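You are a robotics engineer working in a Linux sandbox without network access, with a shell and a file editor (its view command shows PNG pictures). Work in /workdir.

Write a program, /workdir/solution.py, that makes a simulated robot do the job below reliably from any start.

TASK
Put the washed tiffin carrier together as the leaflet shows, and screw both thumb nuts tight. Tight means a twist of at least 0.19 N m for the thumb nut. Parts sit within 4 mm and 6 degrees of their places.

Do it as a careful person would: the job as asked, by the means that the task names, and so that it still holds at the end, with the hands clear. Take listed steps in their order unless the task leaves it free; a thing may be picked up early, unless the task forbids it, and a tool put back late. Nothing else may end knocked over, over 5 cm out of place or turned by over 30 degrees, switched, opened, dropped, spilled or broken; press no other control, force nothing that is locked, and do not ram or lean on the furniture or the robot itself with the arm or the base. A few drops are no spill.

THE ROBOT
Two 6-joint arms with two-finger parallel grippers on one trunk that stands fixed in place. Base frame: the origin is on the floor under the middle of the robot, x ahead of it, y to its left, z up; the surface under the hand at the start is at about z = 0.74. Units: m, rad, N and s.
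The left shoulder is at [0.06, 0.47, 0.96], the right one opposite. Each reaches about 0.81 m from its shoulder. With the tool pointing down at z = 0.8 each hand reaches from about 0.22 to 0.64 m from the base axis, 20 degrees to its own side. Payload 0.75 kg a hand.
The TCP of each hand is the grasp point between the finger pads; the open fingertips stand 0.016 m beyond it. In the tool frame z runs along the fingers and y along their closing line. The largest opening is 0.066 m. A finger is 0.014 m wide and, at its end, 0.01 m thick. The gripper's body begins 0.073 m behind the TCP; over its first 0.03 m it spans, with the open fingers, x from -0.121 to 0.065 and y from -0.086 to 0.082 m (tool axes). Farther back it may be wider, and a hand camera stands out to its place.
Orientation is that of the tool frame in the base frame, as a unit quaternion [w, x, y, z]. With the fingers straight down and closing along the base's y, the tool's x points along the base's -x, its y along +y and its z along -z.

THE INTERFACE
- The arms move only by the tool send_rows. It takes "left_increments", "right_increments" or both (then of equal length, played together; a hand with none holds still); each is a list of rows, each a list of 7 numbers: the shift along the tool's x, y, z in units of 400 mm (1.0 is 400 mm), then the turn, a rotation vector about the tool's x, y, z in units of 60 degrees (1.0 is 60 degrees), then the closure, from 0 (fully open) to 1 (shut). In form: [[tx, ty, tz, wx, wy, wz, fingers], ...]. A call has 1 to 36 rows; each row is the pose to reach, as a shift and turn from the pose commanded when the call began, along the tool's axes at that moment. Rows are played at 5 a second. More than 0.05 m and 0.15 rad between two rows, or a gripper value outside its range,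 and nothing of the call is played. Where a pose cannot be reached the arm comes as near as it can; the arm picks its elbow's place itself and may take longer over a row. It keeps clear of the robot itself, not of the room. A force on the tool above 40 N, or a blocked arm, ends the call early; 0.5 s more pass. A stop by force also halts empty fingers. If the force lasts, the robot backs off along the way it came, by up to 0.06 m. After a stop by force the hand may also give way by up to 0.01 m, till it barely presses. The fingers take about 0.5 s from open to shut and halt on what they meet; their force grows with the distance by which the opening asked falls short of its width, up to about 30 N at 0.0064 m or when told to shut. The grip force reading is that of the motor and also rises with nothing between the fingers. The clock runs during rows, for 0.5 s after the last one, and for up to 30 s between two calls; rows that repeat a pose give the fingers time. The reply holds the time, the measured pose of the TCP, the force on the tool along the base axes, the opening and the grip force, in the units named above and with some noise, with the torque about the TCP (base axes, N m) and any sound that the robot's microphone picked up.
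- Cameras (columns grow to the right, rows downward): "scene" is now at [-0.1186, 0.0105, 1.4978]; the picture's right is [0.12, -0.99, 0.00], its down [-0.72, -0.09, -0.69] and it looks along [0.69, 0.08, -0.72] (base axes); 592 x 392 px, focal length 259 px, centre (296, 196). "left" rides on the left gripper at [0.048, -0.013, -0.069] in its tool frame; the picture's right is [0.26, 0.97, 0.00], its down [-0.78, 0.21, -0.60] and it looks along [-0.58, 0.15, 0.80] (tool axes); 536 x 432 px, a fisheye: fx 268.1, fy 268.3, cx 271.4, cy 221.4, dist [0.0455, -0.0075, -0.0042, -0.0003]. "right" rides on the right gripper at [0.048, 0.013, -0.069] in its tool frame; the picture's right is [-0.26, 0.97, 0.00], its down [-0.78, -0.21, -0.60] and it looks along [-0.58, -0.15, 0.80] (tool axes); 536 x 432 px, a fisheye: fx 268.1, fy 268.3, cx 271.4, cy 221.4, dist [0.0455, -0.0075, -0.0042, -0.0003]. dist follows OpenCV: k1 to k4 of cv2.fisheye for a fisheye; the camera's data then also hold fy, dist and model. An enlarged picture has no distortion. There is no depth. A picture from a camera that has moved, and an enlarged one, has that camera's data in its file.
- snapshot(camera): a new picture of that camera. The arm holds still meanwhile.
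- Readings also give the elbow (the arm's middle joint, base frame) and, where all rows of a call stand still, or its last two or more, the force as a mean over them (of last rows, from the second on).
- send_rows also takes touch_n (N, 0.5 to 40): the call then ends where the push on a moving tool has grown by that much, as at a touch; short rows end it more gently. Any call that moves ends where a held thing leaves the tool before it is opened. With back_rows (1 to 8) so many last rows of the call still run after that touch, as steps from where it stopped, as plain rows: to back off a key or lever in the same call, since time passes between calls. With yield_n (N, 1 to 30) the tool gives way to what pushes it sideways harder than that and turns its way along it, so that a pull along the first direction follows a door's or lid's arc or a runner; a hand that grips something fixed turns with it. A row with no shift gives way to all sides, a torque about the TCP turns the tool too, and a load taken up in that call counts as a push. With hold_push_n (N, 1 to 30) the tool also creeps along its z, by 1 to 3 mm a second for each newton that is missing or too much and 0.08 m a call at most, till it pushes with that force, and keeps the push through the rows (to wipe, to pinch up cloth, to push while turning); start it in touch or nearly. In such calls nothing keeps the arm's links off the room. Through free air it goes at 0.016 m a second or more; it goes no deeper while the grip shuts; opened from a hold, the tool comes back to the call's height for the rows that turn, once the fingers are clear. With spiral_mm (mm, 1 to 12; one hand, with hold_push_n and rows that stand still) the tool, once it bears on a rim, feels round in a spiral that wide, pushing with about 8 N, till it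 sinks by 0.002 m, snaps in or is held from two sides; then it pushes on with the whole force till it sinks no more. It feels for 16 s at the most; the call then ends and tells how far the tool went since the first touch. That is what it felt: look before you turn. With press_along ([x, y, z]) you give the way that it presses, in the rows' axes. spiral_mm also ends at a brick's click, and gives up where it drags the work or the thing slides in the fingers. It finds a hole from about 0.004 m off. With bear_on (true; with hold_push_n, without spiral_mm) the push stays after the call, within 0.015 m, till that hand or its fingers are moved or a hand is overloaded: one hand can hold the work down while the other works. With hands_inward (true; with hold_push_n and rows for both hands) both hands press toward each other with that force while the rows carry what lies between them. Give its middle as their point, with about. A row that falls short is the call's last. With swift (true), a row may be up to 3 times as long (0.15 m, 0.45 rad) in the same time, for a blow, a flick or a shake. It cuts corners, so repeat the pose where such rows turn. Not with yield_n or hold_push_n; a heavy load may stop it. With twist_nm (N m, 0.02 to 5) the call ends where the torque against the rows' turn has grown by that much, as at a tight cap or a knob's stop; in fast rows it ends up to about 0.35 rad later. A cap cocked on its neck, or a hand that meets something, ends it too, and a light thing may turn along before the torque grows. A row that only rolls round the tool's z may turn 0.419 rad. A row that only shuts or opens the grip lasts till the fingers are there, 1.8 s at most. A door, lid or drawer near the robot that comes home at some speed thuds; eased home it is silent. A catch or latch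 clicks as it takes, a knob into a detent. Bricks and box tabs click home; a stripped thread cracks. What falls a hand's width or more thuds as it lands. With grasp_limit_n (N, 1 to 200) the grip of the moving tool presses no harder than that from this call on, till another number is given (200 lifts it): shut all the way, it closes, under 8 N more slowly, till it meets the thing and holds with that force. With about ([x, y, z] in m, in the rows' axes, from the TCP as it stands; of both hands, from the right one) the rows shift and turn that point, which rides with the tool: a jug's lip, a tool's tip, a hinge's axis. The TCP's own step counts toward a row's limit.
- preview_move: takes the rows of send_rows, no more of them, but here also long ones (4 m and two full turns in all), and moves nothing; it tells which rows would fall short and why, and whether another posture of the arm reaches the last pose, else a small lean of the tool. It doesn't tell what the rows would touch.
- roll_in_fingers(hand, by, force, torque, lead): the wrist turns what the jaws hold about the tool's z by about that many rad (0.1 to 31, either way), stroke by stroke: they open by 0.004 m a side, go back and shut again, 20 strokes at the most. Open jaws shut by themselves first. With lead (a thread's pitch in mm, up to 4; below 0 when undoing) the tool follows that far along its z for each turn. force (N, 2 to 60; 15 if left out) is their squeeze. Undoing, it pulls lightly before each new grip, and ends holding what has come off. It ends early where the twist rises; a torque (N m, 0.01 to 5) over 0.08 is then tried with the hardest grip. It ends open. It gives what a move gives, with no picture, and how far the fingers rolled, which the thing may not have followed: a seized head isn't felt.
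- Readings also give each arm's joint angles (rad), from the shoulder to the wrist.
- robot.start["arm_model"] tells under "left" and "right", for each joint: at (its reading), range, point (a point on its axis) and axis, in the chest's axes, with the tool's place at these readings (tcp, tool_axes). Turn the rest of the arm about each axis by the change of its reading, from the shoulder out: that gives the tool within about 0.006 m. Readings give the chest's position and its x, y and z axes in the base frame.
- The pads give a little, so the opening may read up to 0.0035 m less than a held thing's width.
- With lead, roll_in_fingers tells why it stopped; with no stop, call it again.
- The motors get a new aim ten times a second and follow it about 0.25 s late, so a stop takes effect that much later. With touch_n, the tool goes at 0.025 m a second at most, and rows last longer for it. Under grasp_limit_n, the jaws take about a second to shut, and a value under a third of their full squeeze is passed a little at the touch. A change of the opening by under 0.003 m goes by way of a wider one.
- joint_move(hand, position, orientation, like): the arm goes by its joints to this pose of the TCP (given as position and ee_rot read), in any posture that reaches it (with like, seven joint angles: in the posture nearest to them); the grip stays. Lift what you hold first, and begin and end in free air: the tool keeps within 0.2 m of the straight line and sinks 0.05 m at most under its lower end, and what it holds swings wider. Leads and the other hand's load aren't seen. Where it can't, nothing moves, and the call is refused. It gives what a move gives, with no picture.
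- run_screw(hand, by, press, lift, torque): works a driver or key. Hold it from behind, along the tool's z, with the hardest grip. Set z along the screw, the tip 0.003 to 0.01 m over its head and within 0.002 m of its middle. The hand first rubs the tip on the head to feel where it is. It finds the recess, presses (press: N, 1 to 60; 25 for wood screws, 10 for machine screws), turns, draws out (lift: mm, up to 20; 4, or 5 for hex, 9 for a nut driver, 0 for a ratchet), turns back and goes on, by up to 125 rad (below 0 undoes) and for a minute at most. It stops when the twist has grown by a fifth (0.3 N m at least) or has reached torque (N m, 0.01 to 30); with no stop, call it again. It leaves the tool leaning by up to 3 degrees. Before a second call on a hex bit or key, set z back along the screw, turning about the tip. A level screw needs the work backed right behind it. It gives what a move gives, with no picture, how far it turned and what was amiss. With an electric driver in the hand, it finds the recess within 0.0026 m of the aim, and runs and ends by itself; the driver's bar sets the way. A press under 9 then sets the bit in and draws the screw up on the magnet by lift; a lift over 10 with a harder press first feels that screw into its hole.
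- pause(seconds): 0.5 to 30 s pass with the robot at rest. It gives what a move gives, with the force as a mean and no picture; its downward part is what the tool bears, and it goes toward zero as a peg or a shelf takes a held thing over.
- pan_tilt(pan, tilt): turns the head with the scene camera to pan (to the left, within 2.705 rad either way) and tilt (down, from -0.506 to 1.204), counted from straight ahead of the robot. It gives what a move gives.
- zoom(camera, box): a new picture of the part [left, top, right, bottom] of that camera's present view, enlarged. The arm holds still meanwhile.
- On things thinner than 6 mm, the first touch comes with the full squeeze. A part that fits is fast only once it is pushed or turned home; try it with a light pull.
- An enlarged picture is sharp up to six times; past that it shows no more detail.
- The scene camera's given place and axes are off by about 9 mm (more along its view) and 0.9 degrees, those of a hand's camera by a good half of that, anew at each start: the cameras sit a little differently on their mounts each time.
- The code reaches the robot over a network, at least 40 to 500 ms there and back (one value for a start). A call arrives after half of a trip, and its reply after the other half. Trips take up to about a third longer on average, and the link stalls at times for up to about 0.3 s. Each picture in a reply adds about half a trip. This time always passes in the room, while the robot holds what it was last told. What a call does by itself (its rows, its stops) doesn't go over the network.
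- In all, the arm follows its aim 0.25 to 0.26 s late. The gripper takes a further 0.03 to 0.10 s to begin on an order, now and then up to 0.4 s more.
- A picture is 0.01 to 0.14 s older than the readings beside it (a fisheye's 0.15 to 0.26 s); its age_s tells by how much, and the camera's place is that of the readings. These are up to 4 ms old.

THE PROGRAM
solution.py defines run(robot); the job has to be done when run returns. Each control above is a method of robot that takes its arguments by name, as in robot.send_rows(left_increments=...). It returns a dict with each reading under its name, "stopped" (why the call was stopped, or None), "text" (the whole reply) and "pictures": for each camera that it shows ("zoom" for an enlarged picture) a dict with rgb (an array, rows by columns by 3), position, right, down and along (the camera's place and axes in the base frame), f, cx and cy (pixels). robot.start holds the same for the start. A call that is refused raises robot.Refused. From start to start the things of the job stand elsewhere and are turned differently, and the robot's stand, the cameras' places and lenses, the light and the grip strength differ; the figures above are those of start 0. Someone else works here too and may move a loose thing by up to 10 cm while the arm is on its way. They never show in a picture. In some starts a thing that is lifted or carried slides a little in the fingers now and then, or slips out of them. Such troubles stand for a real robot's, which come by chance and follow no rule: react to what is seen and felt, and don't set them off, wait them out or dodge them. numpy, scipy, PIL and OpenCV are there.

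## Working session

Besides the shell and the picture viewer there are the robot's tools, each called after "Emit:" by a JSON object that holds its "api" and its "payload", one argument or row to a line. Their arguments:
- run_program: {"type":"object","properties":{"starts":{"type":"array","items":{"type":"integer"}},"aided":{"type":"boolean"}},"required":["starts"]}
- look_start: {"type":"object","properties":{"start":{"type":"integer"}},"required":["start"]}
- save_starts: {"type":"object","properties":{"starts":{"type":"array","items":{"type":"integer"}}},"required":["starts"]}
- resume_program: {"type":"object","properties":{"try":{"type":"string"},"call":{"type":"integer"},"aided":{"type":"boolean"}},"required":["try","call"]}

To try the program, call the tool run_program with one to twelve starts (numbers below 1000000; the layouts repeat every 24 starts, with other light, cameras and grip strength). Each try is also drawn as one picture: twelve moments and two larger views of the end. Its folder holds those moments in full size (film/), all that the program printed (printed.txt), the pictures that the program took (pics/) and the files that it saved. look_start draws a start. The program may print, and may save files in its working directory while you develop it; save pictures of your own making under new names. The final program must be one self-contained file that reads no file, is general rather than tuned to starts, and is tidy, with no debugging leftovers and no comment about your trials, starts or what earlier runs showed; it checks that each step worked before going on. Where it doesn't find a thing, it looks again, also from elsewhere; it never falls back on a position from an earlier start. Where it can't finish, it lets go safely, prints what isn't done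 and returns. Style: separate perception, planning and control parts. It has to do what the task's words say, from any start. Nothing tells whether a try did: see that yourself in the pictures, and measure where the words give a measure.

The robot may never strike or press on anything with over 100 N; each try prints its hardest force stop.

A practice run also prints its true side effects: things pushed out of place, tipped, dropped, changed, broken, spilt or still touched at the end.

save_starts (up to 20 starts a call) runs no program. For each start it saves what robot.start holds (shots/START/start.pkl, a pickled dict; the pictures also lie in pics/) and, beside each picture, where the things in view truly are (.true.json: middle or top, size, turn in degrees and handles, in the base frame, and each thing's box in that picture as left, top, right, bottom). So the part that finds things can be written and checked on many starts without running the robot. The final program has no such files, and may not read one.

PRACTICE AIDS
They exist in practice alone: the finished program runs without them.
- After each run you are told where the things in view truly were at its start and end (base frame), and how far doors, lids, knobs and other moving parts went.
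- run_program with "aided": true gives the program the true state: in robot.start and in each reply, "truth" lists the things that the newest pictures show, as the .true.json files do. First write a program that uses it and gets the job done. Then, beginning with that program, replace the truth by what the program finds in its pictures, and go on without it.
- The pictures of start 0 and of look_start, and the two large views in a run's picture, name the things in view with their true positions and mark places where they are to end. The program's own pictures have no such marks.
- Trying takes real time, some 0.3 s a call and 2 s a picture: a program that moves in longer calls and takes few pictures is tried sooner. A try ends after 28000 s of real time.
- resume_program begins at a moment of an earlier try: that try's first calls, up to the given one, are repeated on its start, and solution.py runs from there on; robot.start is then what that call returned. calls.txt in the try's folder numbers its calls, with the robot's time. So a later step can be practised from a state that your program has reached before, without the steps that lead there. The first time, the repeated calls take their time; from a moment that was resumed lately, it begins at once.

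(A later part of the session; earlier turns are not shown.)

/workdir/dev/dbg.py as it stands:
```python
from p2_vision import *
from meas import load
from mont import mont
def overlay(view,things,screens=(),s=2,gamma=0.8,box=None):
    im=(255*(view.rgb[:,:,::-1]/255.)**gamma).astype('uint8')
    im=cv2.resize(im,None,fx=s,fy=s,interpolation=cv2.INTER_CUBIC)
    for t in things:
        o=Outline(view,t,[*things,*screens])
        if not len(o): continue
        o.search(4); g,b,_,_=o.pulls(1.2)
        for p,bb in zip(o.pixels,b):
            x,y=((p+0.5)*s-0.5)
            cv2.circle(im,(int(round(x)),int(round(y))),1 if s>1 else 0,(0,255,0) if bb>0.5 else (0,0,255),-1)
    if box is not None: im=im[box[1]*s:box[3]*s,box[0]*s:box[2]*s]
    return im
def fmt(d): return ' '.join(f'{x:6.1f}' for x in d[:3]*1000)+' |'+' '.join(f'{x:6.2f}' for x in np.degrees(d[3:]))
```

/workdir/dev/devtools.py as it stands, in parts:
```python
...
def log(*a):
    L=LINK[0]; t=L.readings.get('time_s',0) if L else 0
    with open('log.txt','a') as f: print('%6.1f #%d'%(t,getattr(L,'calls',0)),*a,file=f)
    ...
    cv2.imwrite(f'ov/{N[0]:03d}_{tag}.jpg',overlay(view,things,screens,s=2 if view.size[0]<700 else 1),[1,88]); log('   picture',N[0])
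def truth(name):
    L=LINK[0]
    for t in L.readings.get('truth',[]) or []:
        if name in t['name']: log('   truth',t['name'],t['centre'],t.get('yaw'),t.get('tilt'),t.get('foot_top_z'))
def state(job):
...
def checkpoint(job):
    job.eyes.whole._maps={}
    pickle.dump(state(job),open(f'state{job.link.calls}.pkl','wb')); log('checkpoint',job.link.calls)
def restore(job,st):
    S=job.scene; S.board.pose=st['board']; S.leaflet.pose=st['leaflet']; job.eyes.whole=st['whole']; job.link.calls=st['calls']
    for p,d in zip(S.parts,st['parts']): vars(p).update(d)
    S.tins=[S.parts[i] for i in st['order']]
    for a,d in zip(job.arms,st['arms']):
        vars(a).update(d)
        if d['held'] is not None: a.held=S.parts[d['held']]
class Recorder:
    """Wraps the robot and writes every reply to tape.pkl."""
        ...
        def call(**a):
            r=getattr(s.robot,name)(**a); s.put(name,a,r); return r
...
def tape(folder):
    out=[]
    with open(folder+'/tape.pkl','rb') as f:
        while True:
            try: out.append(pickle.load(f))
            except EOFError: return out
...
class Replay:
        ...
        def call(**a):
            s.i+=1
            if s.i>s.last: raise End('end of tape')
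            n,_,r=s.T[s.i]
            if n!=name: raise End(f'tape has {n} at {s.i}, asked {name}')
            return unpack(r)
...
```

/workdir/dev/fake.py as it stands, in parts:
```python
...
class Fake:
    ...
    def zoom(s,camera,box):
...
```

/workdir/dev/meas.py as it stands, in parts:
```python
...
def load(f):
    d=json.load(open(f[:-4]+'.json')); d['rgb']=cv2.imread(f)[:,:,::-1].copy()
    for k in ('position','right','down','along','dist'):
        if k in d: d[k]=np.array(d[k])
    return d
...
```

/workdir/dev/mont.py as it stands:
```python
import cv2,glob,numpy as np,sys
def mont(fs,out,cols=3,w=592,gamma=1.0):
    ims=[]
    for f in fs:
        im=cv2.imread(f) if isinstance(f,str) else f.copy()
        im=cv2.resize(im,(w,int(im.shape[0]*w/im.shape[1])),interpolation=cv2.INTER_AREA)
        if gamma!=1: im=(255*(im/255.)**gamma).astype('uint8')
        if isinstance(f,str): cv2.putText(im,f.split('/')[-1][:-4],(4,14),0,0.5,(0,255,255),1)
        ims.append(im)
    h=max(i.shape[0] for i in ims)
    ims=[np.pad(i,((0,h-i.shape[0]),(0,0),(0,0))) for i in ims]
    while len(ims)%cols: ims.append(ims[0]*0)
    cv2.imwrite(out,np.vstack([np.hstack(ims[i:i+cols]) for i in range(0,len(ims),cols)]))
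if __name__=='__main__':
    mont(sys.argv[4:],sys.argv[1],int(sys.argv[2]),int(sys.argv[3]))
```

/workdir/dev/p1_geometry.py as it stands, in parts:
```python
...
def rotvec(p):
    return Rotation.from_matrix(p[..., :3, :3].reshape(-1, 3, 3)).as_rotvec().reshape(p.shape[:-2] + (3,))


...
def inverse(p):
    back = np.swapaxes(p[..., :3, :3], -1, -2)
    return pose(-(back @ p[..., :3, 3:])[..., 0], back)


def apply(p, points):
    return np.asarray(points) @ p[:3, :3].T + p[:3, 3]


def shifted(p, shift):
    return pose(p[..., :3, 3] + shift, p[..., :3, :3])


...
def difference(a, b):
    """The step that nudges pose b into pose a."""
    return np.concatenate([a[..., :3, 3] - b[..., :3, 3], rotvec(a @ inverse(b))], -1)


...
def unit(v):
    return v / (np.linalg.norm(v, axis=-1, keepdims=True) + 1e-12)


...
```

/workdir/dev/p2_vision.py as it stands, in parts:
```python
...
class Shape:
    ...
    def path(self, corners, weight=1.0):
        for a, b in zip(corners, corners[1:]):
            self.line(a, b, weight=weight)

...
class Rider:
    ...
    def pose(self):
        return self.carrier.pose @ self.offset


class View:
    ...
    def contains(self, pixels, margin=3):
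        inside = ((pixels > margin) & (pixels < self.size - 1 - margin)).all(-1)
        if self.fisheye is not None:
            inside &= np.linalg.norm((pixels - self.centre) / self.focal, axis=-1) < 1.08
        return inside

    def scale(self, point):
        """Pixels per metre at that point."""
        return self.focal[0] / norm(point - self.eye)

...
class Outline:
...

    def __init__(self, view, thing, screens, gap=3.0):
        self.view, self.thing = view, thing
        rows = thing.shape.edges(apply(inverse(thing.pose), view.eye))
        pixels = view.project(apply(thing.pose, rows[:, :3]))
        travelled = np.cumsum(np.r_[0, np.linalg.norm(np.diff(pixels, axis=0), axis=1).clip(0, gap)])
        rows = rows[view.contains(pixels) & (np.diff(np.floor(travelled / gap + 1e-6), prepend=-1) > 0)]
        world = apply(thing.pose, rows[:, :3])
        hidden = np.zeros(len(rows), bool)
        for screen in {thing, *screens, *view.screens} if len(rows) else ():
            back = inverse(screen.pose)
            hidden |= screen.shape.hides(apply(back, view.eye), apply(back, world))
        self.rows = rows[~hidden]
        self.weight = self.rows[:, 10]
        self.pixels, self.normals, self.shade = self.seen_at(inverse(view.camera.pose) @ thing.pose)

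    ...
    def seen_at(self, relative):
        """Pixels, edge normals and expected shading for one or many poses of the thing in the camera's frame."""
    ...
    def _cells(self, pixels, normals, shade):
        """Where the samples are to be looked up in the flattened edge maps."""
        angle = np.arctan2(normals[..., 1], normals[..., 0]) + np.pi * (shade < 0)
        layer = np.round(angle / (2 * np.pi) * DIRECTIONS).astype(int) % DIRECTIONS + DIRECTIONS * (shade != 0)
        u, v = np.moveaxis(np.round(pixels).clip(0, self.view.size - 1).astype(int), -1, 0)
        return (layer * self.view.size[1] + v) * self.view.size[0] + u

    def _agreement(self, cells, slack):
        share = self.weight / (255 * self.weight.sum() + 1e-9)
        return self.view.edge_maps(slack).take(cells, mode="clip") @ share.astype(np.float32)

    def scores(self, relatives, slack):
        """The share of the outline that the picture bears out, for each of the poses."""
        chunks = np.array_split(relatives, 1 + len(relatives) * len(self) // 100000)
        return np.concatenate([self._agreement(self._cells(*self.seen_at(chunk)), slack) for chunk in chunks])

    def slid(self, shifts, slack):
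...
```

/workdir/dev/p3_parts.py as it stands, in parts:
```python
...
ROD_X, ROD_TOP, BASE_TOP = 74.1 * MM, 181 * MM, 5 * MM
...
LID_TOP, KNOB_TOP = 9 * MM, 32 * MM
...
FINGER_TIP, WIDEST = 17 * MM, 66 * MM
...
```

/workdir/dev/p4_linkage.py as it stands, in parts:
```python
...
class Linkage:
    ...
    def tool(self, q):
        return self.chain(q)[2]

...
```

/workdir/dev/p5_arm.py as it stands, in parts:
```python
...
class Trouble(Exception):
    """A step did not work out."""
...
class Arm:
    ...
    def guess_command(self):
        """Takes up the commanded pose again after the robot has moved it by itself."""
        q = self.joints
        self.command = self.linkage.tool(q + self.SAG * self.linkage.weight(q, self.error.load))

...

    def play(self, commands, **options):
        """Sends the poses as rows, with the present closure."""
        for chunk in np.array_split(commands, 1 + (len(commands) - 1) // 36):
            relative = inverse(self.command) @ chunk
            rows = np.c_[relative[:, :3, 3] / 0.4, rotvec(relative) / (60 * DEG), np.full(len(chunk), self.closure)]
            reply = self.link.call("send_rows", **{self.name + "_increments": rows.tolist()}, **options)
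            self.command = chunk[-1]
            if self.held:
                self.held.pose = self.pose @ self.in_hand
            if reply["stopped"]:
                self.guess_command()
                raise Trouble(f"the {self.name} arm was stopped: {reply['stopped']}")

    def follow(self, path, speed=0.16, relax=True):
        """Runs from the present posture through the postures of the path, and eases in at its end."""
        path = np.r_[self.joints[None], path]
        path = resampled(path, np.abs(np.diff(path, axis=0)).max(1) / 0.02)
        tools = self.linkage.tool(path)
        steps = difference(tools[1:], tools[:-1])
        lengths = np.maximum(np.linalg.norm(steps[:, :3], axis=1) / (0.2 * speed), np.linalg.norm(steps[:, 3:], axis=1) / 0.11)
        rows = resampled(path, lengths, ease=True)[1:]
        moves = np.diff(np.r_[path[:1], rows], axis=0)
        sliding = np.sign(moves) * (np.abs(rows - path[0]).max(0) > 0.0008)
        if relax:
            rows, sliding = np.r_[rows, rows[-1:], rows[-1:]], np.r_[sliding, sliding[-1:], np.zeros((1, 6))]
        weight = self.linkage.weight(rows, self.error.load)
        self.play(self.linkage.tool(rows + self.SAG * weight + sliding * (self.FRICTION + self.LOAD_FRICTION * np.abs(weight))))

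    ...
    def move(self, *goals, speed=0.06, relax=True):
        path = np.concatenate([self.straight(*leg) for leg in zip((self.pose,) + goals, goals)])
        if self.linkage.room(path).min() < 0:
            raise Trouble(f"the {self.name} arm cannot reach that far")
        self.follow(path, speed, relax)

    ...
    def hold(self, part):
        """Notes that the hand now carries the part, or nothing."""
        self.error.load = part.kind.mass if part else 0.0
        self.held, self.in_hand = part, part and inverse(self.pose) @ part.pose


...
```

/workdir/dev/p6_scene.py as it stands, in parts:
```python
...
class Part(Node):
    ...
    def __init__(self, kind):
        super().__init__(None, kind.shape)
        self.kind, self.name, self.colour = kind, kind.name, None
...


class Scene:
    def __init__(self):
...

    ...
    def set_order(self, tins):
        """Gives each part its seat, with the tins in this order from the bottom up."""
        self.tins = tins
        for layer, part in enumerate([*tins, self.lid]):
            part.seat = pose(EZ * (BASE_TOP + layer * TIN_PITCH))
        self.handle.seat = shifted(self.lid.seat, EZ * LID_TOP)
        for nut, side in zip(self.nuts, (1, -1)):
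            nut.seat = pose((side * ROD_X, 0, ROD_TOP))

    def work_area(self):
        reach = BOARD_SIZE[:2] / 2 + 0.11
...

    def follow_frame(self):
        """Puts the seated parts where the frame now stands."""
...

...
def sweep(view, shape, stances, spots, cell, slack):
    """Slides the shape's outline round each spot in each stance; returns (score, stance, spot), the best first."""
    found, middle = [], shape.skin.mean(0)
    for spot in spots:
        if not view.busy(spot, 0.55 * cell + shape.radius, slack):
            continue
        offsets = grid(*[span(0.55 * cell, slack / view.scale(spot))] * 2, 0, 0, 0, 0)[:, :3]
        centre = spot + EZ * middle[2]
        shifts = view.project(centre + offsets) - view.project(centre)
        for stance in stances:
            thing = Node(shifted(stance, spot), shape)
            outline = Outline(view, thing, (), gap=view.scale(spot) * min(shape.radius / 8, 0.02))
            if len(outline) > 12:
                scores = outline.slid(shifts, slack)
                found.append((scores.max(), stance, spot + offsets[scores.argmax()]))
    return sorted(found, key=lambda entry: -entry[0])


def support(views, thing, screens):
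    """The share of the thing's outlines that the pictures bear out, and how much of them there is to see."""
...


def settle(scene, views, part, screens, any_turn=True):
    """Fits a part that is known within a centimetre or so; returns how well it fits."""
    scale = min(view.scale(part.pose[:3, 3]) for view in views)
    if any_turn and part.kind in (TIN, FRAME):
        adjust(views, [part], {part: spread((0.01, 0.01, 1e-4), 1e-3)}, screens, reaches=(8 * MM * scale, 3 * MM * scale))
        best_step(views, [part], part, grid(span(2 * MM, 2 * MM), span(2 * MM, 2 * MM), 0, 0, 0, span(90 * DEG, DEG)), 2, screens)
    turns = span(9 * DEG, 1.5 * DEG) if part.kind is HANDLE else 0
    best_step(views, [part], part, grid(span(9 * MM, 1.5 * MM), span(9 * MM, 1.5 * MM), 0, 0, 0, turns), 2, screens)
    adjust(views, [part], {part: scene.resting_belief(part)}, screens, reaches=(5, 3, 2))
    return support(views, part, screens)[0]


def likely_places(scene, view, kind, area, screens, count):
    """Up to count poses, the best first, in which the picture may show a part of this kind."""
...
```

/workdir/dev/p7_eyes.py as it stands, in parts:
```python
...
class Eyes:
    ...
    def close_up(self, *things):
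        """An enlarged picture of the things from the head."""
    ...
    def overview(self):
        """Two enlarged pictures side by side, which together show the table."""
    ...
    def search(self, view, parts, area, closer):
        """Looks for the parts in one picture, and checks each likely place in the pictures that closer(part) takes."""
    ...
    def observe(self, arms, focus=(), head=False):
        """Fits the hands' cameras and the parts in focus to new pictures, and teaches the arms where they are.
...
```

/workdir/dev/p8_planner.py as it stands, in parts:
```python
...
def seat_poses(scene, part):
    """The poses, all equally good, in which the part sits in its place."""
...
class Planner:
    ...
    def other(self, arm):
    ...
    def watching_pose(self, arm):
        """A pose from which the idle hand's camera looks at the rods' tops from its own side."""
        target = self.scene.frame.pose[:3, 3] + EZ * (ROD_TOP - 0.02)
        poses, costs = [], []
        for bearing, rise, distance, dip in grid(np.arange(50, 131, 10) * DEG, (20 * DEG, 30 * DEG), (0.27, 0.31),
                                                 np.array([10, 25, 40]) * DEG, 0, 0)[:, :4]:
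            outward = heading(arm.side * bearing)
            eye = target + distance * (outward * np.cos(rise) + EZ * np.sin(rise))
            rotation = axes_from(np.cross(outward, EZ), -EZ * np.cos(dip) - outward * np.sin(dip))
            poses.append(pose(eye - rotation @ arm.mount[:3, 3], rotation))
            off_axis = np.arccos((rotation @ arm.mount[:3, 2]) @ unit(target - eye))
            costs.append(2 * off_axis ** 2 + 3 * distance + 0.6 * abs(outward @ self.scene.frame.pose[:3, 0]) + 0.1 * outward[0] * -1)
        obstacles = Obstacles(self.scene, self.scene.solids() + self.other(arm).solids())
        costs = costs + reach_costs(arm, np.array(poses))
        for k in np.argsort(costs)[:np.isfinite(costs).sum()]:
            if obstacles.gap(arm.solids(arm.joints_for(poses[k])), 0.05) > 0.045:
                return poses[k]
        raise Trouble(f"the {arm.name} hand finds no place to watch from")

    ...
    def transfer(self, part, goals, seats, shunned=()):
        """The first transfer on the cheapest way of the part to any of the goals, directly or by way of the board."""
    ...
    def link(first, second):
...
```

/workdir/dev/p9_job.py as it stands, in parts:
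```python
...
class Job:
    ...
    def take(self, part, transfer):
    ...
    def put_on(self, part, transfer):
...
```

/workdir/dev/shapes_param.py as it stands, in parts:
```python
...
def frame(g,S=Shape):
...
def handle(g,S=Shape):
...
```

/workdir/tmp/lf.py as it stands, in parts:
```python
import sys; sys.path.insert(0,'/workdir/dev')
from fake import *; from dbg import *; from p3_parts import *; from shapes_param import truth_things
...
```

View /workdir/tmp/m.png

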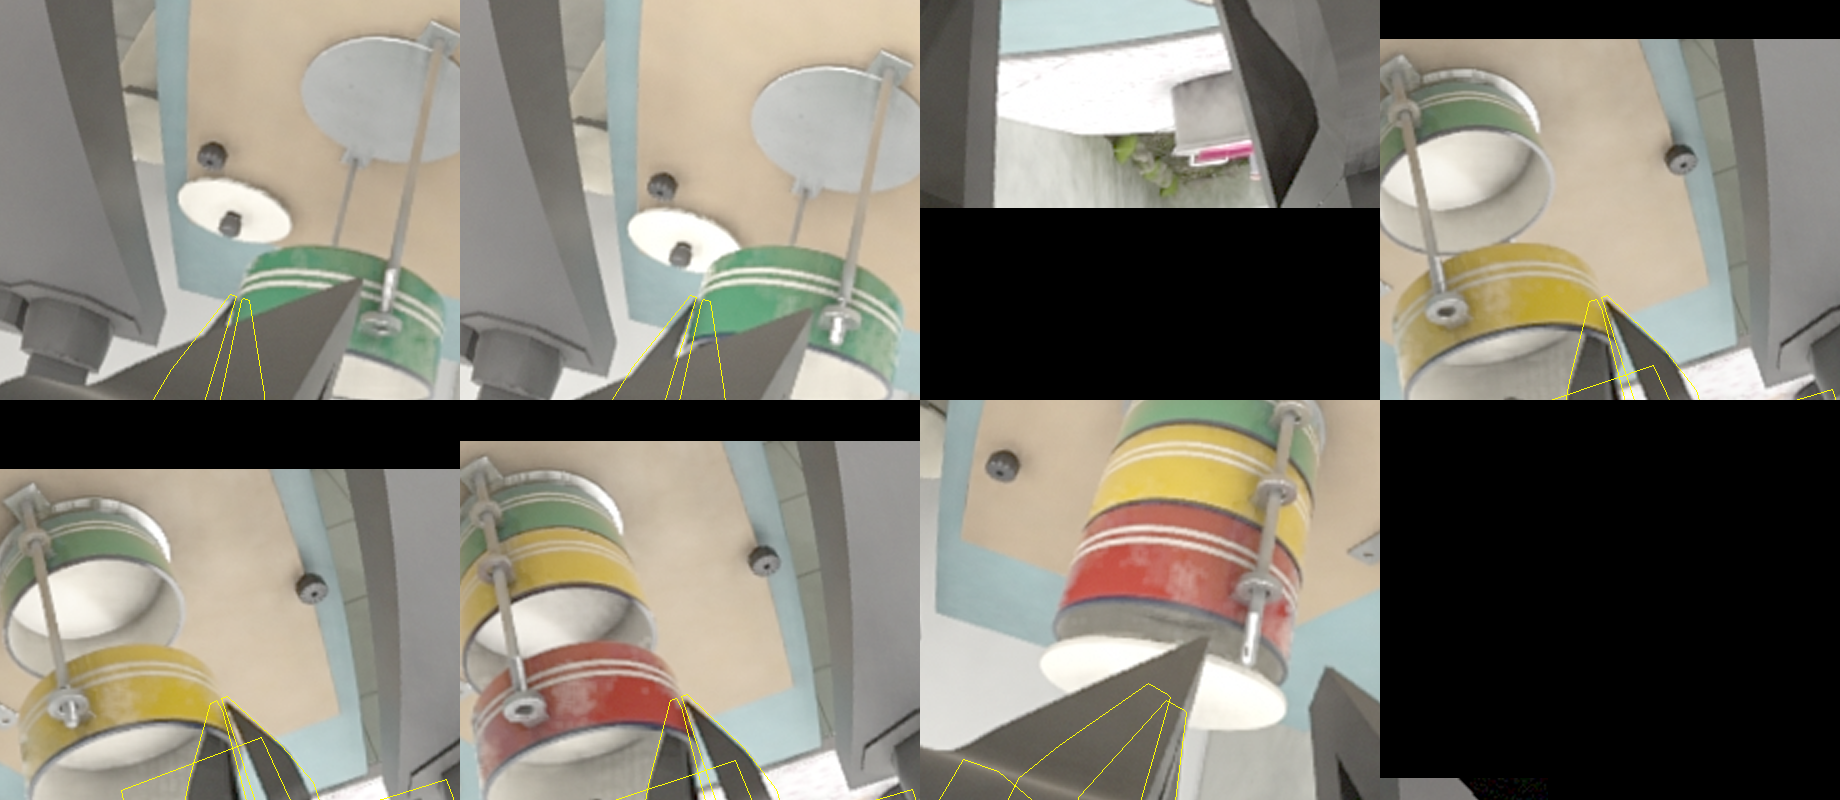

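```bash
cd /workdir/dev; python3 - <<'E'
s=open('p8_planner.py').read()
s=s.replace("np.array([10, 25, 40]) * DEG","np.array([40, 50, 60, 70]) * DEG")
s=s.replace("off_axis = np.arccos((rotation @ arm.mount[:3, 2]) @ unit(target - eye))","off_axis = np.arccos(unit(rotation @ (-0.15, 0, 1)) @ unit(target - eye))")
s=s.replace("2 * off_axis ** 2 + 3 * distance + 0.6 * abs(outward @ self.scene.frame.pose[:3, 0]) + 0.1 * outward[0] * -1","8 * off_axis ** 2 + 3 * distance + rise + 0.6 * abs(outward @ self.scene.frame.pose[:3, 0])")
open('p8_planner.py','w').write(s)
s=open('p6_scene.py').read()
s=s.replace('''    return support(views, part, screens)[0]


def likely''','''    fit, seen = support(views, part, screens)
    return fit * min(1.0, seen / (0.6 * support(views, part, ())[1] + 1))


def likely''')
s=s.replace("self.handle.seat = shifted(self.lid.seat, EZ * LID_TOP)","self.handle.seat = shifted(self.lid.seat, EZ * 10 * MM)")
open('p6_scene.py','w').write(s)
open('devtools.py','a').write('''def resume(Job,robot,folder,call):
    st=pickle.load(open(f'/workdir/runs/{folder}/state{call}.pkl','rb')); R=Recorder(robot)
    now=dict(robot.start); R.start=dict(now,**{k:v for k,v in Replay('/workdir/runs/'+folder).start.items()})
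    job=Job(R); job.link.readings.update(now); restore(job,st); return job
''')
E
cat > /workdir/solution.py <<'E'
import sys,os; os.environ['OMP_NUM_THREADS']=os.environ['OPENBLAS_NUM_THREADS']='1'; sys.path.insert(0,'/workdir/dev')
from p9_job import *
def run(robot):
    job=DEV.resume(Job,robot,'016_start0',219); S=job.scene; E=job.eyes; S.set_order(S.tins); S.follow_frame()
    E.search(E.overview(),S.nuts,S.work_area(),lambda p:[E.close_up(p)])
    S.nuts.sort(key=lambda n:-n.pose[1,3]); nut=S.nuts[0]
    nut.seat=pose((ROD_X*np.sign(S.frame.pose[1,0]),0,ROD_TOP))
    t=job.planner.transfer(nut,seat_poses(S,nut),True); arm=t.arm
    job.take(nut,t); tool=job.put_on(nut,t); DEV.checkpoint(job); w=job.planner.other(arm)
    for h in (0,-0.004):
        arm.move(tool(h),speed=0.02); DEV.log('down',h,DEV.fmt(difference(arm.pose,tool(h))),job.link.readings[arm.name+'_force']); E.observe([arm,w],[nut,S.frame],head=True); DEV.truth('nut')
        DEV.log('nut',DEV.fmt(difference(inverse(S.frame.pose)@nut.pose,nut.seat)))
    DEV.checkpoint(job)
    r=job.link.call('roll_in_fingers',hand=arm.name,by=3.0,lead=1.0); print(r['text'])
    E.close_up(nut); DEV.truth('nut'); DEV.truth('frame')
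E
head -c 600 /workdir/runs/016_start0/calls.txt; tail -3 /workdir/runs/016_start0/calls.txt | cut -c1-200
```

```text
1 0.9 s joint_move
2 1.1 s snapshot
3 6.8 s send_rows
4 7.7 s joint_move
5 7.9 s snapshot
6 14.3 s send_rows
7 15.6 s pan_tilt
8 15.8 s snapshot
9 16.2 s zoom
10 16.6 s zoom
11 21.3 s zoom
12 22.5 s zoom
13 23.4 s zoom
14 25.2 s zoom
15 26.4 s zoom
16 42.4 s zoom
17 46.5 s zoom
18 47.1 s zoom
19 48.0 s zoom
20 52.7 s send_rows
21 52.9 s snapshot
22 59.1 s send_rows
23 59.4 s snapshot
24 67.3 s send_rows
25 71.8 s send_rows
26 72.1 s snapshot
27 77.9 s send_rows
28 78.1 s snapshot
29 86.9 s send_rows
30 88.6 s send_rows
31 94.3 s send_rows
32 94.6 s snapshot
33 100.0 s send_rows
34 101.4 s send217 639.6 s zoom
218 651.1 s send_rows
219 657.2 s send_rows
```

Emit:
{"api": "resume_program", "payload": {
  "try": "016_start0",
  "call": 219,
  "aided": true
}}

```text
start 0: the program crashed; ended at 658 s after 4 calls; force stops 0; side effects: none; picture: runs/017_start0/film.png
truly, at the start (base frame, m): carrier frame middle [0.379, 0.065, 0.841], turned -90.0 degrees; food tin middle [0.56, -0.151, 0.777], turned 89.0 degrees; food tin middle [0.264, 0.29, 0.777], turned -68.0 degrees; food tin middle [0.539, 0.342, 0.777], turned 63.0 degrees; tin lid middle [0.274, -0.193, 0.766], turned 95.0 degrees; carrying handle middle [0.524, 0.065, 0.786], turned -87.0 degrees; thumb nut middle [0.248, -0.093, 0.758], turned 86.0 degrees; thumb nut middle [0.22, 0.145, 0.758], turned -110.0 degrees; brown draining board middle [0.399, 0.065, 0.745], turned -90.0 degrees; tiffin carrier leaflet middle [0.767, 0.111, 0.873], turned -87.0 degrees
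truly, at the end (base frame, m): carrier frame middle [0.369, 0.032, 0.841], turned -93.0 degrees; food tin middle [0.368, 0.03, 0.783], turned 87.0 degrees; food tin middle [0.37, 0.03, 0.833], turned 87.0 degrees; food tin middle [0.37, 0.031, 0.883], turned 87.0 degrees; tin lid middle [0.37, 0.032, 0.921], turned -6.0 degrees; carrying handle middle [0.369, 0.03, 0.951], turned -93.0 degrees; thumb nut middle [0.248, -0.093, 0.758], turned 86.0 degrees; thumb nut middle [0.22, 0.145, 0.758], turned -110.0 degrees
   likely nut [(0.74, 0), (0.61, 90), (0.6, 90), (0.46, 90), (0.41, 0)]
  nut sweep 0.00 fit 0.70 [ 0.243 -0.097  0.75 ]
  nut sweep 0.00 fit 0.00 [ 0.253 -0.1    0.763]
  nut sweep 0.00 fit 0.00 [ 0.245 -0.097  0.763]
  nut sweep 0.00 fit 0.17 [ 0.201 -0.226  0.753]
Traceback (most recent call last):
  File "solution.py", line 6, in run
    S.nuts.sort(key=lambda n:-n.pose[1,3]); nut=S.nuts[0]
    ~~~~~~~~~~~^^^^^^^^^^^^^^^^^^^^^^^^^^^
  File "solution.py", line 6, in <lambda>
    S.nuts.sort(key=lambda n:-n.pose[1,3]); nut=S.nuts[0]
                              ~~~~~~^^^^^
TypeError: 'NoneType' object is not subscriptable
```

```bash
cd /workdir/dev; python3 - <<'E'
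s=open('p2_vision.py').read()
s=s.replace("def __init__(self, view, thing, screens, gap=3.0):","def __init__(self, view, thing, screens, gap=3.0, margin=3):")
s=s.replace("rows = rows[view.contains(pixels) &","rows = rows[view.contains(pixels, margin) &")
s=s.replace("u, v = np.moveaxis(np.round(pixels).clip(0, self.view.size - 1).astype(int), -1, 0)\n        return (layer","u, v = np.moveaxis(np.round(pixels).astype(int), -1, 0)\n        return (layer")
s=s.replace('''        chunks = np.array_split(relatives, 1 + len(relatives) * len(self) // 100000)
        return np.concatenate([self._agreement(self._cells(*self.seen_at(chunk)), slack) for chunk in chunks])
''','''        scores = []
        for chunk in np.array_split(relatives, 1 + len(relatives) * len(self) // 100000):
            pixels, normals, shade = self.seen_at(chunk)
            scores.append(self._agreement(self._cells(pixels.clip(0, self.view.size - 1), normals, shade), slack))
        return np.concatenate(scores)
''')
s=s.replace("        for screen in {thing, *screens, *view.screens} if len(rows) else ():","        for screen in {thing, *screens, *(view.screens if margin > 0 else ())} if len(rows) else ():")
open('p2_vision.py','w').write(s)
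s=open('p6_scene.py').read()
s=s.replace("gap=view.scale(spot) * min(shape.radius / 8, 0.02))","gap=view.scale(spot) * min(shape.radius / 8, 0.02), margin=-60)")
open('p6_scene.py','w').write(s)
E
python3 -c "import p9_job"
```

```text
(no output)
```

Emit:
{"api": "resume_program", "payload": {
  "try": "016_start0",
  "call": 219,
  "aided": true
}}

```text
start 0: the program ran to its end; ended at 750 s after 37 calls; force stops 0; side effects: none; picture: runs/018_start0/film.png
truly, at the start (base frame, m): carrier frame middle [0.379, 0.065, 0.841], turned -90.0 degrees; food tin middle [0.56, -0.151, 0.777], turned 89.0 degrees; food tin middle [0.264, 0.29, 0.777], turned -68.0 degrees; food tin middle [0.539, 0.342, 0.777], turned 63.0 degrees; tin lid middle [0.274, -0.193, 0.766], turned 95.0 degrees; carrying handle middle [0.524, 0.065, 0.786], turned -87.0 degrees; thumb nut middle [0.248, -0.093, 0.758], turned 86.0 degrees; thumb nut middle [0.22, 0.145, 0.758], turned -110.0 degrees; brown draining board middle [0.399, 0.065, 0.745], turned -90.0 degrees; tiffin carrier leaflet middle [0.767, 0.111, 0.873], turned -87.0 degrees
truly, at the end (base frame, m): carrier frame middle [0.369, 0.033, 0.841], turned -91.0 degrees; food tin middle [0.369, 0.032, 0.783], turned 88.0 degrees; food tin middle [0.37, 0.032, 0.833], turned 88.0 degrees; food tin middle [0.37, 0.033, 0.883], turned 89.0 degrees; tin lid middle [0.37, 0.034, 0.921], turned -4.0 degrees; carrying handle middle [0.353, 0.032, 0.953], turned -91.0 degrees; thumb nut middle [0.248, -0.093, 0.758], turned 86.0 degrees; thumb nut middle [0.368, 0.107, 0.934], turned 147.0 degrees; brown draining board middle [0.399, 0.065, 0.745], turned -90.0 degrees; tiffin carrier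 leaflet middle [0.767, 0.111, 0.873], turned -87.0 degrees
   likely nut [(0.74, 0), (0.54, 90), (0.83, 4), (0.68, 79)]
  nut sweep 0.00 fit 0.78 [0.214 0.142 0.75 ]
  nut sweep 0.00 fit 0.70 [ 0.243 -0.097  0.75 ]
   plan nut [(0, 8, 0, 23)] [np.float64(0.67), np.float64(0.01)] 22
time_s: 749.6
left_position: [0.3747, 0.1085, 0.9477]
left_ee_rot: [-0.033, 0.613, 0.789, 0.008]
left_force: [-3.9, 4.8, -0.7]
left_mean force: [-3.69, 3.75, -0.9]
left_wrist_torque: [-0.06, 0.0, 0.1]
left_gripper_width: 0.0387
left_finger_force: 0.1
left_joint angles: [0.855, 0.504, 0.0, 1.225, -0.003, 1.484, -0.466]
left_elbow: [0.1905, 0.3186, 1.1954]
right_position: [0.3513, -0.1408, 1.0176]
right_ee_rot: [0.399, -0.565, 0.651, 0.313]
right_force: [0.1, -0.3, 0.2]
right_mean force: [0.26, 0.24, -0.1]
right_wrist_torque: [0.0, 0.01, -0.03]
right_gripper_width: 0.0406
right_finger_force: 0.1
right_joint angles: [0.55, -0.058, 0.0, 2.145, 1.367, 0.719, -1.843]
right_elbow: [0.0944, -0.4487, 1.2654]
chest position: [-0.0001, 0.0001, 0.9599]
chest axes: [[1.0, 0.0, 0.0], [0.0, 1.0, 0.0], [0.0, 0.0, 1.0]]
head pan, tilt: [0.0, 0.848]
fingers rolled: 3.002
strokes: 2
```

```bash
cd /workdir/runs/018_start0; grep -v picture log.txt | sed 's/  */ /g; s/np.float64//g' | cut -c1-130; ls ov | tail -12 | xargs; ls film | xargs; cd /workdir/dev;  python3 -c "
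from mont import *
import glob
o=sorted(glob.glob('../runs/018_start0/ov/*'))
mont(o[-3:]+sorted(glob.glob('../runs/018_start0/pics/*zoom.png'))[-1:],'/workdir/tmp/m.png',2,800,0.8)"
```

```text
 668.1 #226 obs left surprise -0.9 0.5 0.5 | -0.09 0.05 -0.03 fit 0.81 of 489 [0.78]
 672.3 #228 obs left surprise -0.8 0.3 0.0 | 0.02 0.12 -0.07 fit 0.79 of 444 [0.71]
 677.1 #229 at grasp 0.8 0.1 0.9 | 0.17 0.02 0.10
 679.0 #230 gripped 0.0242 30.2 0.6 0.1 0.9 | 0.17 0.02 0.21
 681.6 #231 lifted 0.0242 -0.5 1.3 -0.2 | 0.08 0.05 0.10
 681.6 #233 obs left surprise -0.4 -0.9 -1.1 | 0.14 0.10 0.14 fit 0.79 of 402 [0.64]
 681.6 #233 in hand 1.1 -0.5 0.1 | 1.93 2.78 3.19
 681.6 #233 truth thumb nut [0.248, -0.093, 0.758] 86.0 0 [0.75, 0.767]
 681.6 #233 truth thumb nut [0.22, 0.146, 0.798] -106.0 2 [0.789, 0.808]
 696.1 #238 obs left surprise -1.2 0.5 -0.2 | 0.18 0.08 -0.18 fit 0.79 of 597 [0.65 0.79]
 696.1 #238 obs right surprise -0.7 0.3 -0.4 | 0.05 0.37 0.08 fit 0.76 of 1022 [0.65 0.79]
 705.6 #239 hover read -1.8 -0.8 -0.0 | 0.06 -0.02 -0.51
 705.6 #242 obs left surprise -0.3 0.1 0.3 | 0.06 0.04 0.03 fit 0.78 of 555 [0.67 0.8 ]
 705.6 #242 obs right surprise -0.1 -0.1 -0.1 | 0.02 0.05 0.10 fit 0.76 of 1032 [0.67 0.8 ]
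 705.6 #242 hover seen -2.1 2.5 -0.0 | 0.62 -0.41 0.05 miss 3.2
 715.3 #243 hover read -2.3 0.5 -0.7 | 0.20 0.26 -0.10
 715.3 #246 obs left surprise -0.1 -0.0 0.0 | 0.04 -0.08 -0.13 fit 0.77 of 556 [0.68 0.8 ]
 715.3 #246 obs right surprise -0.1 0.1 0.0 | -0.03 0.03 0.04 fit 0.76 of 1033 [0.68 0.8 ]
 715.3 #246 hover seen 0.4 1.1 -0.4 | 0.37 0.40 -1.53 miss 1.2
 715.3 #246 checkpoint 246
 725.2 #247 down 0 0.0 1.5 -1.2 | 0.31 0.15 0.02 [2.2, -1.6, -1.1]
 725.2 #250 obs left surprise -0.2 0.1 0.2 | -0.05 -0.05 -0.00 fit 0.76 of 533 [0.68 0.8 ]
 725.2 #250 obs right surprise 0.3 -0.1 -0.1 | 0.04 -0.05 0.02 fit 0.76 of 1043 [0.68 0.8 ]
 725.2 #250 truth thumb nut [0.248, -0.093, 0.758] 86.0 0 [0.75, 0.767]
 725.2 #250 truth thumb nut [0.372, 0.105, 0.939] -41.0 2 [0.93, 0.948]
 725.2 #250 nut 1.2 1.1 -0.2 | -0.11 -0.40 -29.79
 734.5 #251 down -0.004 -0.8 1.1 -0.4 | 0.17 0.08 0.23 [-2.7, 2.3, -1.6]
 734.5 #254 obs left surprise 0.1 -0.1 -0.2 | 0.05 0.01 -0.00 fit 0.77 of 531 [0.68 0.81]
 734.5 #254 obs right surprise 0.2 -0.2 -0.2 | -0.02 0.02 0.03 fit 0.77 of 1039 [0.68 0.81]
 734.5 #254 truth thumb nut [0.248, -0.093, 0.758] 86.0 0 [0.75, 0.767]
 734.5 #254 truth thumb nut [0.372, 0.105, 0.935] -41.0 2 [0.926, 0.944]
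 734.5 #254 nut 0.9 1.0 -4.7 | 0.15 -0.39 -30.05
 734.5 #254 checkpoint 254
 749.6 #256 truth thumb nut [0.248, -0.093, 0.758] 86.0 0 [0.75, 0.767]
 749.6 #256 truth thumb nut [0.368, 0.107, 0.934] 147.0 21 [0.92, 0.949]
 749.6 #256 truth carrier frame [0.369, 0.033, 0.841] -91.0 0 [0.75, 0.931]
008_obs.jpg 009_obs.jpg 010_obs.jpg 011_obs.jpg 012_obs.jpg 013_obs.jpg 014_obs.jpg 015_obs.jpg 016_obs.jpg 017_obs.jpg 018_obs.jpg 019_obs.jpg
00_647s.png 01_647s.png 02_682s.png 03_682s.png 04_682s.png 05_682s.png 06_725s.png 07_725s.png 08_725s.png 09_725s.png 10_750s.png 11_750s.png
```

View /workdir/tmp/m.png

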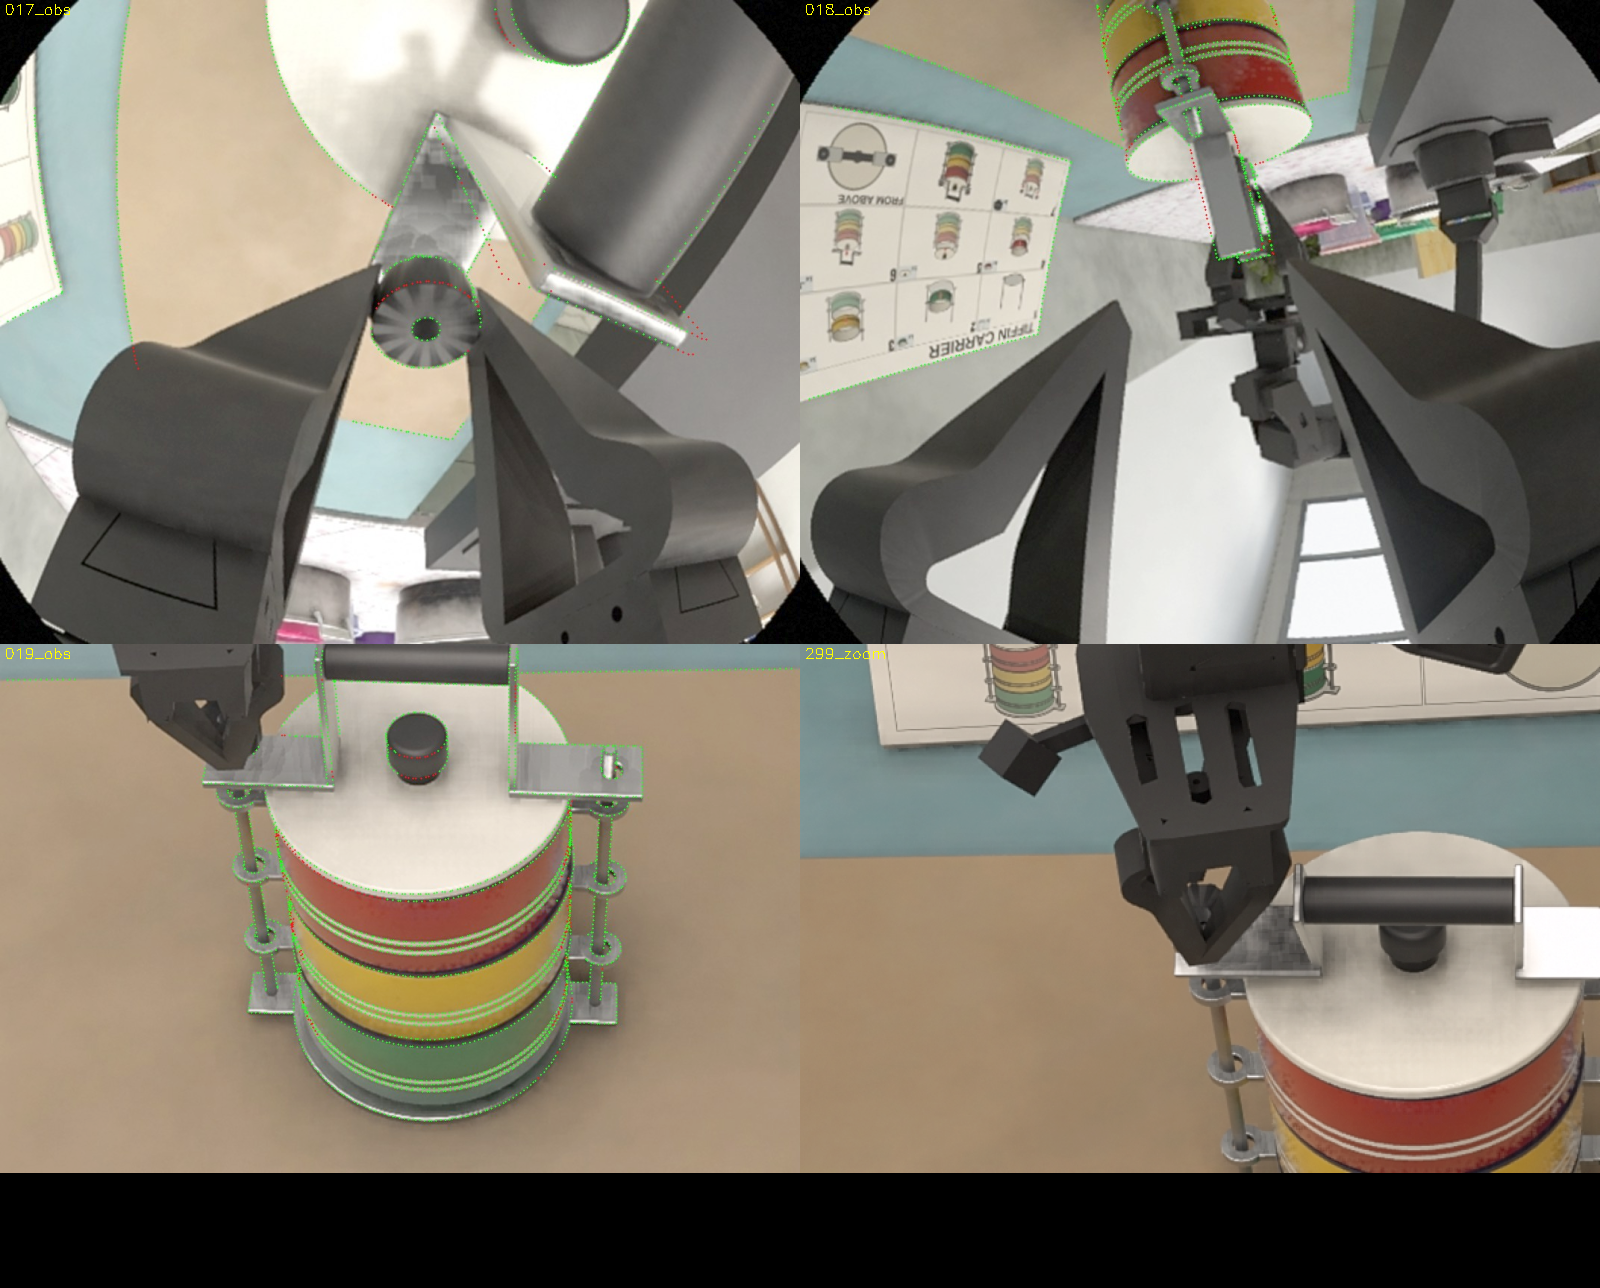

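```bash
cd /workdir/dev; cat > tr.py <<'E'
import sys; import devtools as D
T=D.tape('/workdir/runs/'+sys.argv[1]); keys=sys.argv[2:]; last={}
for i,(n,a,r) in enumerate(T):
    for t in r.get('truth') or []:
        if any(k in t['name'] for k in keys):
            d={k:v for k,v in t.items() if k not in('name','size')}; key=(t['name'],str(d))
            if key not in last: last[key]=1; print(i,n,t['name'][-6:],*d.values())
E
python3 tr.py 018_start0 handle; cat > /tmp/a.py <<'E'
import glob,cv2,sys; sys.path.insert(0,'/workdir/dev')
from mont import *
mont([cv2.resize(cv2.imread(f)[90:230,190:400],None,fx=4,fy=4,interpolation=cv2.INTER_CUBIC) for f in ('/workdir/runs/018_start0/film/09_725s.png','/workdir/runs/018_start0/film/11_750s.png')],'/workdir/tmp/m.png',2,840,0.55)
print(cv2.imread('/workdir/runs/018_start0/film/09_725s.png').shape)
E
python3 /tmp/a.py
```

```text
0 start handle [0.369, 0.03, 0.951] -93.0 0 [0.915, 0.987]
36 roll_in_fingers handle [0.353, 0.032, 0.953] -91.0 28 [0.915, 0.991]
(400, 640, 3)
```

```bash
cd /workdir/dev; tail -4 ../runs/018_start0/calls.txt; python3 - <<'E'
s=open('p5_arm.py').read()
old=s[s.index("    def play(self"):s.index("    def follow(self")]
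new='''    def play(self, commands, closures=None, **options):
        """Sends the poses as rows, with the present closure unless one is given for each."""
        closures = np.full(len(commands), self.closure) if closures is None else np.array(closures, float)
        for chunk in np.array_split(np.arange(len(commands)), 1 + (len(commands) - 1) // 36):
            relative = inverse(self.command) @ commands[chunk]
            rows = np.c_[relative[:, :3, 3] / 0.4, rotvec(relative) / (60 * DEG), closures[chunk]]
            reply = self.link.call("send_rows", **{self.name + "_increments": rows.tolist()}, **options)
            self.command, self.closure = commands[chunk[-1]], closures[chunk[-1]]
            if self.held:
                self.held.pose = self.pose @ self.in_hand
            if reply["stopped"]:
                self.guess_command()
                raise Trouble(f"the {self.name} arm was stopped: {reply['stopped']}")

'''
s=s.replace(old,new); open('p5_arm.py','w').write(s)
s=open('devtools.py').read()
s=s.replace("Replay('/workdir/runs/'+folder).start.items()})","Replay('/workdir/runs/'+(first or folder)).start.items()})").replace("def resume(Job,robot,folder,call):","def resume(Job,robot,folder,call,first=None):")
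s=s.replace("def truth(name):\n","def truth(name,zmin=0):\n").replace("if name in t['name']: log(","if name in t['name'] and t['centre'][2]>zmin: log(")
open('devtools.py','w').write(s)
E
cat > /workdir/solution.py <<'E'
import sys,os; os.environ['OMP_NUM_THREADS']=os.environ['OPENBLAS_NUM_THREADS']='1'; sys.path.insert(0,'/workdir/dev')
from p9_job import *
def run(robot):
    job=DEV.resume(Job,robot,'018_start0',254,'016_start0'); S=job.scene; E=job.eyes; arm=job.arms[0]; nut=arm.held; L=job.link; fr=S.frame
    side=np.sign(apply(inverse(fr.pose),nut.pose[:3,3])[0]); inward=-side*fr.pose[:3,0]
    def rep(tag):
        r=L.readings; E.close_up(nut); DEV.log(tag,'tcp',(apply(inverse(fr.pose),arm.pose[:3,3])*1000).round(1),'yaw %.1f'%(np.angle((arm.pose[0,0]+1j*arm.pose[1,0])/(inward[0]+1j*inward[1]))/DEG),r['left_force'],r['left_wrist_torque'],arm.opening,[l for l in text.split('\n') if 'sound' in l or 'stop' in l])
        DEV.truth('nut',0.85)
    text=''; rep('start')
    for k in range(3):
        arm.move(shifted(arm.pose,-EZ*0.003),speed=0.02); rep('down')
    c0=arm.command; roll=lambda a,z=0: c0@pose(EZ*z,rot(EZ*a*DEG)); op=1-0.034/WIDEST
    def rows(lst):
        arm.play(np.array([roll(a,z) for a,z,c in lst]),[c for a,z,c in lst])
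    rows([(15,0,1),(30,0,1),(30,0,1)]); rep('first')
    arm.hold(None)
    for k in range(5):
        rows([(30,0,op),(10,0,op),(-10,0,op),(-30,0,op),(-30,0,op),(-30,0,1),(-10,0,1),(10,0,1),(30,0,1),(30,0,1),(30,0,1)]*(1 if k<2 else 3)); text=L.readings['text']; rep('strokes')
    DEV.truth('frame'); DEV.truth('handle')
E
```

```text
253 735.1 s snapshot
254 735.5 s zoom
255 749.6 s roll_in_fingers
256 749.9 s zoom
```

Emit:
{"api": "resume_program", "payload": {
  "try": "018_start0",
  "call": 254,
  "aided": true
}}

```text
start 0: the program ran to its end; ended at 784 s after 19 calls; force stops 0; side effects: tiffin nut1 is still touched; picture: runs/019_start0/film.png
truly, at the start (base frame, m): carrier frame middle [0.379, 0.065, 0.841], turned -90.0 degrees; food tin middle [0.56, -0.151, 0.777], turned 89.0 degrees; food tin middle [0.264, 0.29, 0.777], turned -68.0 degrees; food tin middle [0.539, 0.342, 0.777], turned 63.0 degrees; tin lid middle [0.274, -0.193, 0.766], turned 95.0 degrees; carrying handle middle [0.524, 0.065, 0.786], turned -87.0 degrees; thumb nut middle [0.248, -0.093, 0.758], turned 86.0 degrees; thumb nut middle [0.22, 0.145, 0.758], turned -110.0 degrees; brown draining board middle [0.399, 0.065, 0.745], turned -90.0 degrees; tiffin carrier leaflet middle [0.767, 0.111, 0.873], turned -87.0 degrees
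truly, at the end (base frame, m): carrier frame middle [0.368, 0.034, 0.841], turned -95.0 degrees; food tin middle [0.367, 0.033, 0.783], turned 85.0 degrees; food tin middle [0.368, 0.032, 0.833], turned 85.0 degrees; food tin middle [0.369, 0.033, 0.883], turned 86.0 degrees; tin lid middle [0.369, 0.034, 0.921], turned -7.0 degrees; carrying handle middle [0.369, 0.035, 0.951], turned -95.0 degrees; thumb nut middle [0.248, -0.093, 0.758], turned 86.0 degrees; thumb nut middle [0.373, 0.108, 0.931], turned -9.0 degrees; brown draining board middle [0.399, 0.065, 0.745], turned -90.0 degrees; tiffin carrier leaflet middle [0.767, 0.111, 0.873], turned -87.0 degrees
```

```bash
cd /workdir/runs/019_start0; cat log.txt | sed 's/  */ /g'; cat printed.txt
```

```text
 735.3 #255 start tcp [ 75.1 0.7 196.1] yaw 6.6 [-1.0, 2.2, -2.6] [-0.04, -0.04, 0.0] 0.0244 []
 735.3 #255 truth thumb nut [0.372, 0.106, 0.934] -41.0 1 [0.925, 0.942]
 738.0 #257 down tcp [ 75.1 0.5 195.8] yaw 6.5 [2.0, -3.6, 2.8] [-0.03, -0.02, 0.01] 0.0244 []
 738.0 #257 truth thumb nut [0.372, 0.106, 0.933] -41.0 0 [0.925, 0.942]
 740.4 #259 down tcp [ 75. 0.2 195.7] yaw 6.7 [1.8, -3.2, 4.3] [0.1, 0.1, 0.0] 0.0244 []
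 740.4 #259 truth thumb nut [0.373, 0.106, 0.933] -41.0 0 [0.925, 0.942]
 742.8 #261 down tcp [ 75.1 0.2 195.6] yaw 6.6 [0.6, -2.1, 3.3] [0.02, -0.03, 0.0] 0.0244 []
 742.8 #261 truth thumb nut [0.373, 0.106, 0.933] -41.0 0 [0.925, 0.942]
 744.5 #263 first tcp [ 75.1 -0.3 195.9] yaw -23.0 [-2.3, 2.2, -2.4] [0.02, -0.42, 0.1] 0.0246 []
 744.5 #263 truth thumb nut [0.373, 0.106, 0.933] -71.0 0 [0.925, 0.942]
 748.5 #265 strokes tcp [ 7.450e+01 -1.000e-01 1.956e+02] yaw -23.2 [0.0, -1.2, 0.5] [-0.08, -0.35, 0.09] 0.0246 []
 748.5 #265 truth thumb nut [0.373, 0.106, 0.933] -131.0 0 [0.925, 0.942]
 752.6 #267 strokes tcp [ 7.500e+01 -1.000e-01 1.955e+02] yaw -23.0 [-1.0, 0.9, 0.2] [-0.04, -0.38, 0.11] 0.0246 []
 752.6 #267 truth thumb nut [0.373, 0.107, 0.933] 169.0 0 [0.924, 0.941]
 762.8 #269 strokes tcp [ 75. -0.5 195.4] yaw -23.0 [2.9, -3.5, 2.2] [0.06, -0.39, 0.08] 0.0246 []
 762.8 #269 truth thumb nut [0.373, 0.107, 0.932] -10.0 0 [0.924, 0.941]
 773.8 #271 strokes tcp [ 74.8 -0.4 195.4] yaw -23.0 [-1.5, 1.7, -0.1] [-0.07, -0.24, 0.11] 0.0246 []
 773.8 #271 truth thumb nut [0.373, 0.107, 0.932] 170.0 0 [0.923, 0.94]
 783.5 #273 strokes tcp [ 75.1 -0.8 195.8] yaw -22.9 [0.5, -0.7, 0.5] [-0.07, -0.45, 0.1] 0.0246 []
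 783.5 #273 truth thumb nut [0.374, 0.108, 0.932] -9.0 0 [0.923, 0.94]
 783.5 #273 truth carrier frame [0.368, 0.034, 0.841] -95.0 0 [0.75, 0.931]
 783.5 #273 truth carrying handle [0.369, 0.035, 0.951] -95.0 0 [0.915, 0.987]
```

```bash
cd /workdir; python3 - <<'E'
s=open('solution.py').read()
s=s[:s.index("    for k in range(5):")]
s=s.replace("    def rows(lst):\n        arm.play(np.array([roll(a,z) for a,z,c in lst]),[c for a,z,c in lst])","    def rows(lst,**o):\n        arm.play(np.array([roll(a,z) for a,z,c in lst]),[c for a,z,c in lst],**o)").replace("for k in range(3):","for k in range(1):")
s+='''    stroke=lambda z:[(30,z,op),(10,z,op),(-10,z,op),(-30,z,op),(-30,z,op),(-30,z,1),(-10,z,1),(10,z,1),(30,z,1),(30,z,1),(30,z,1)]
    n=0
    for k in range(10):
        rows(stroke(n/6000)+stroke((n+1)/6000)+stroke((n+2)/6000)); n+=3
    rep('run down'); DEV.truth('frame'); DEV.checkpoint(job)
    for k in range(20):
        try: rows(stroke(n/6000),twist_nm=0.25)
        except Trouble as e:
            print(L.readings['text']); rep('stopped'); DEV.truth('frame'); break
        n+=1; rep('stroke %d'%n); DEV.truth('frame')
'''
open('solution.py','w').write(s)
E
```

```text
(no output)
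```

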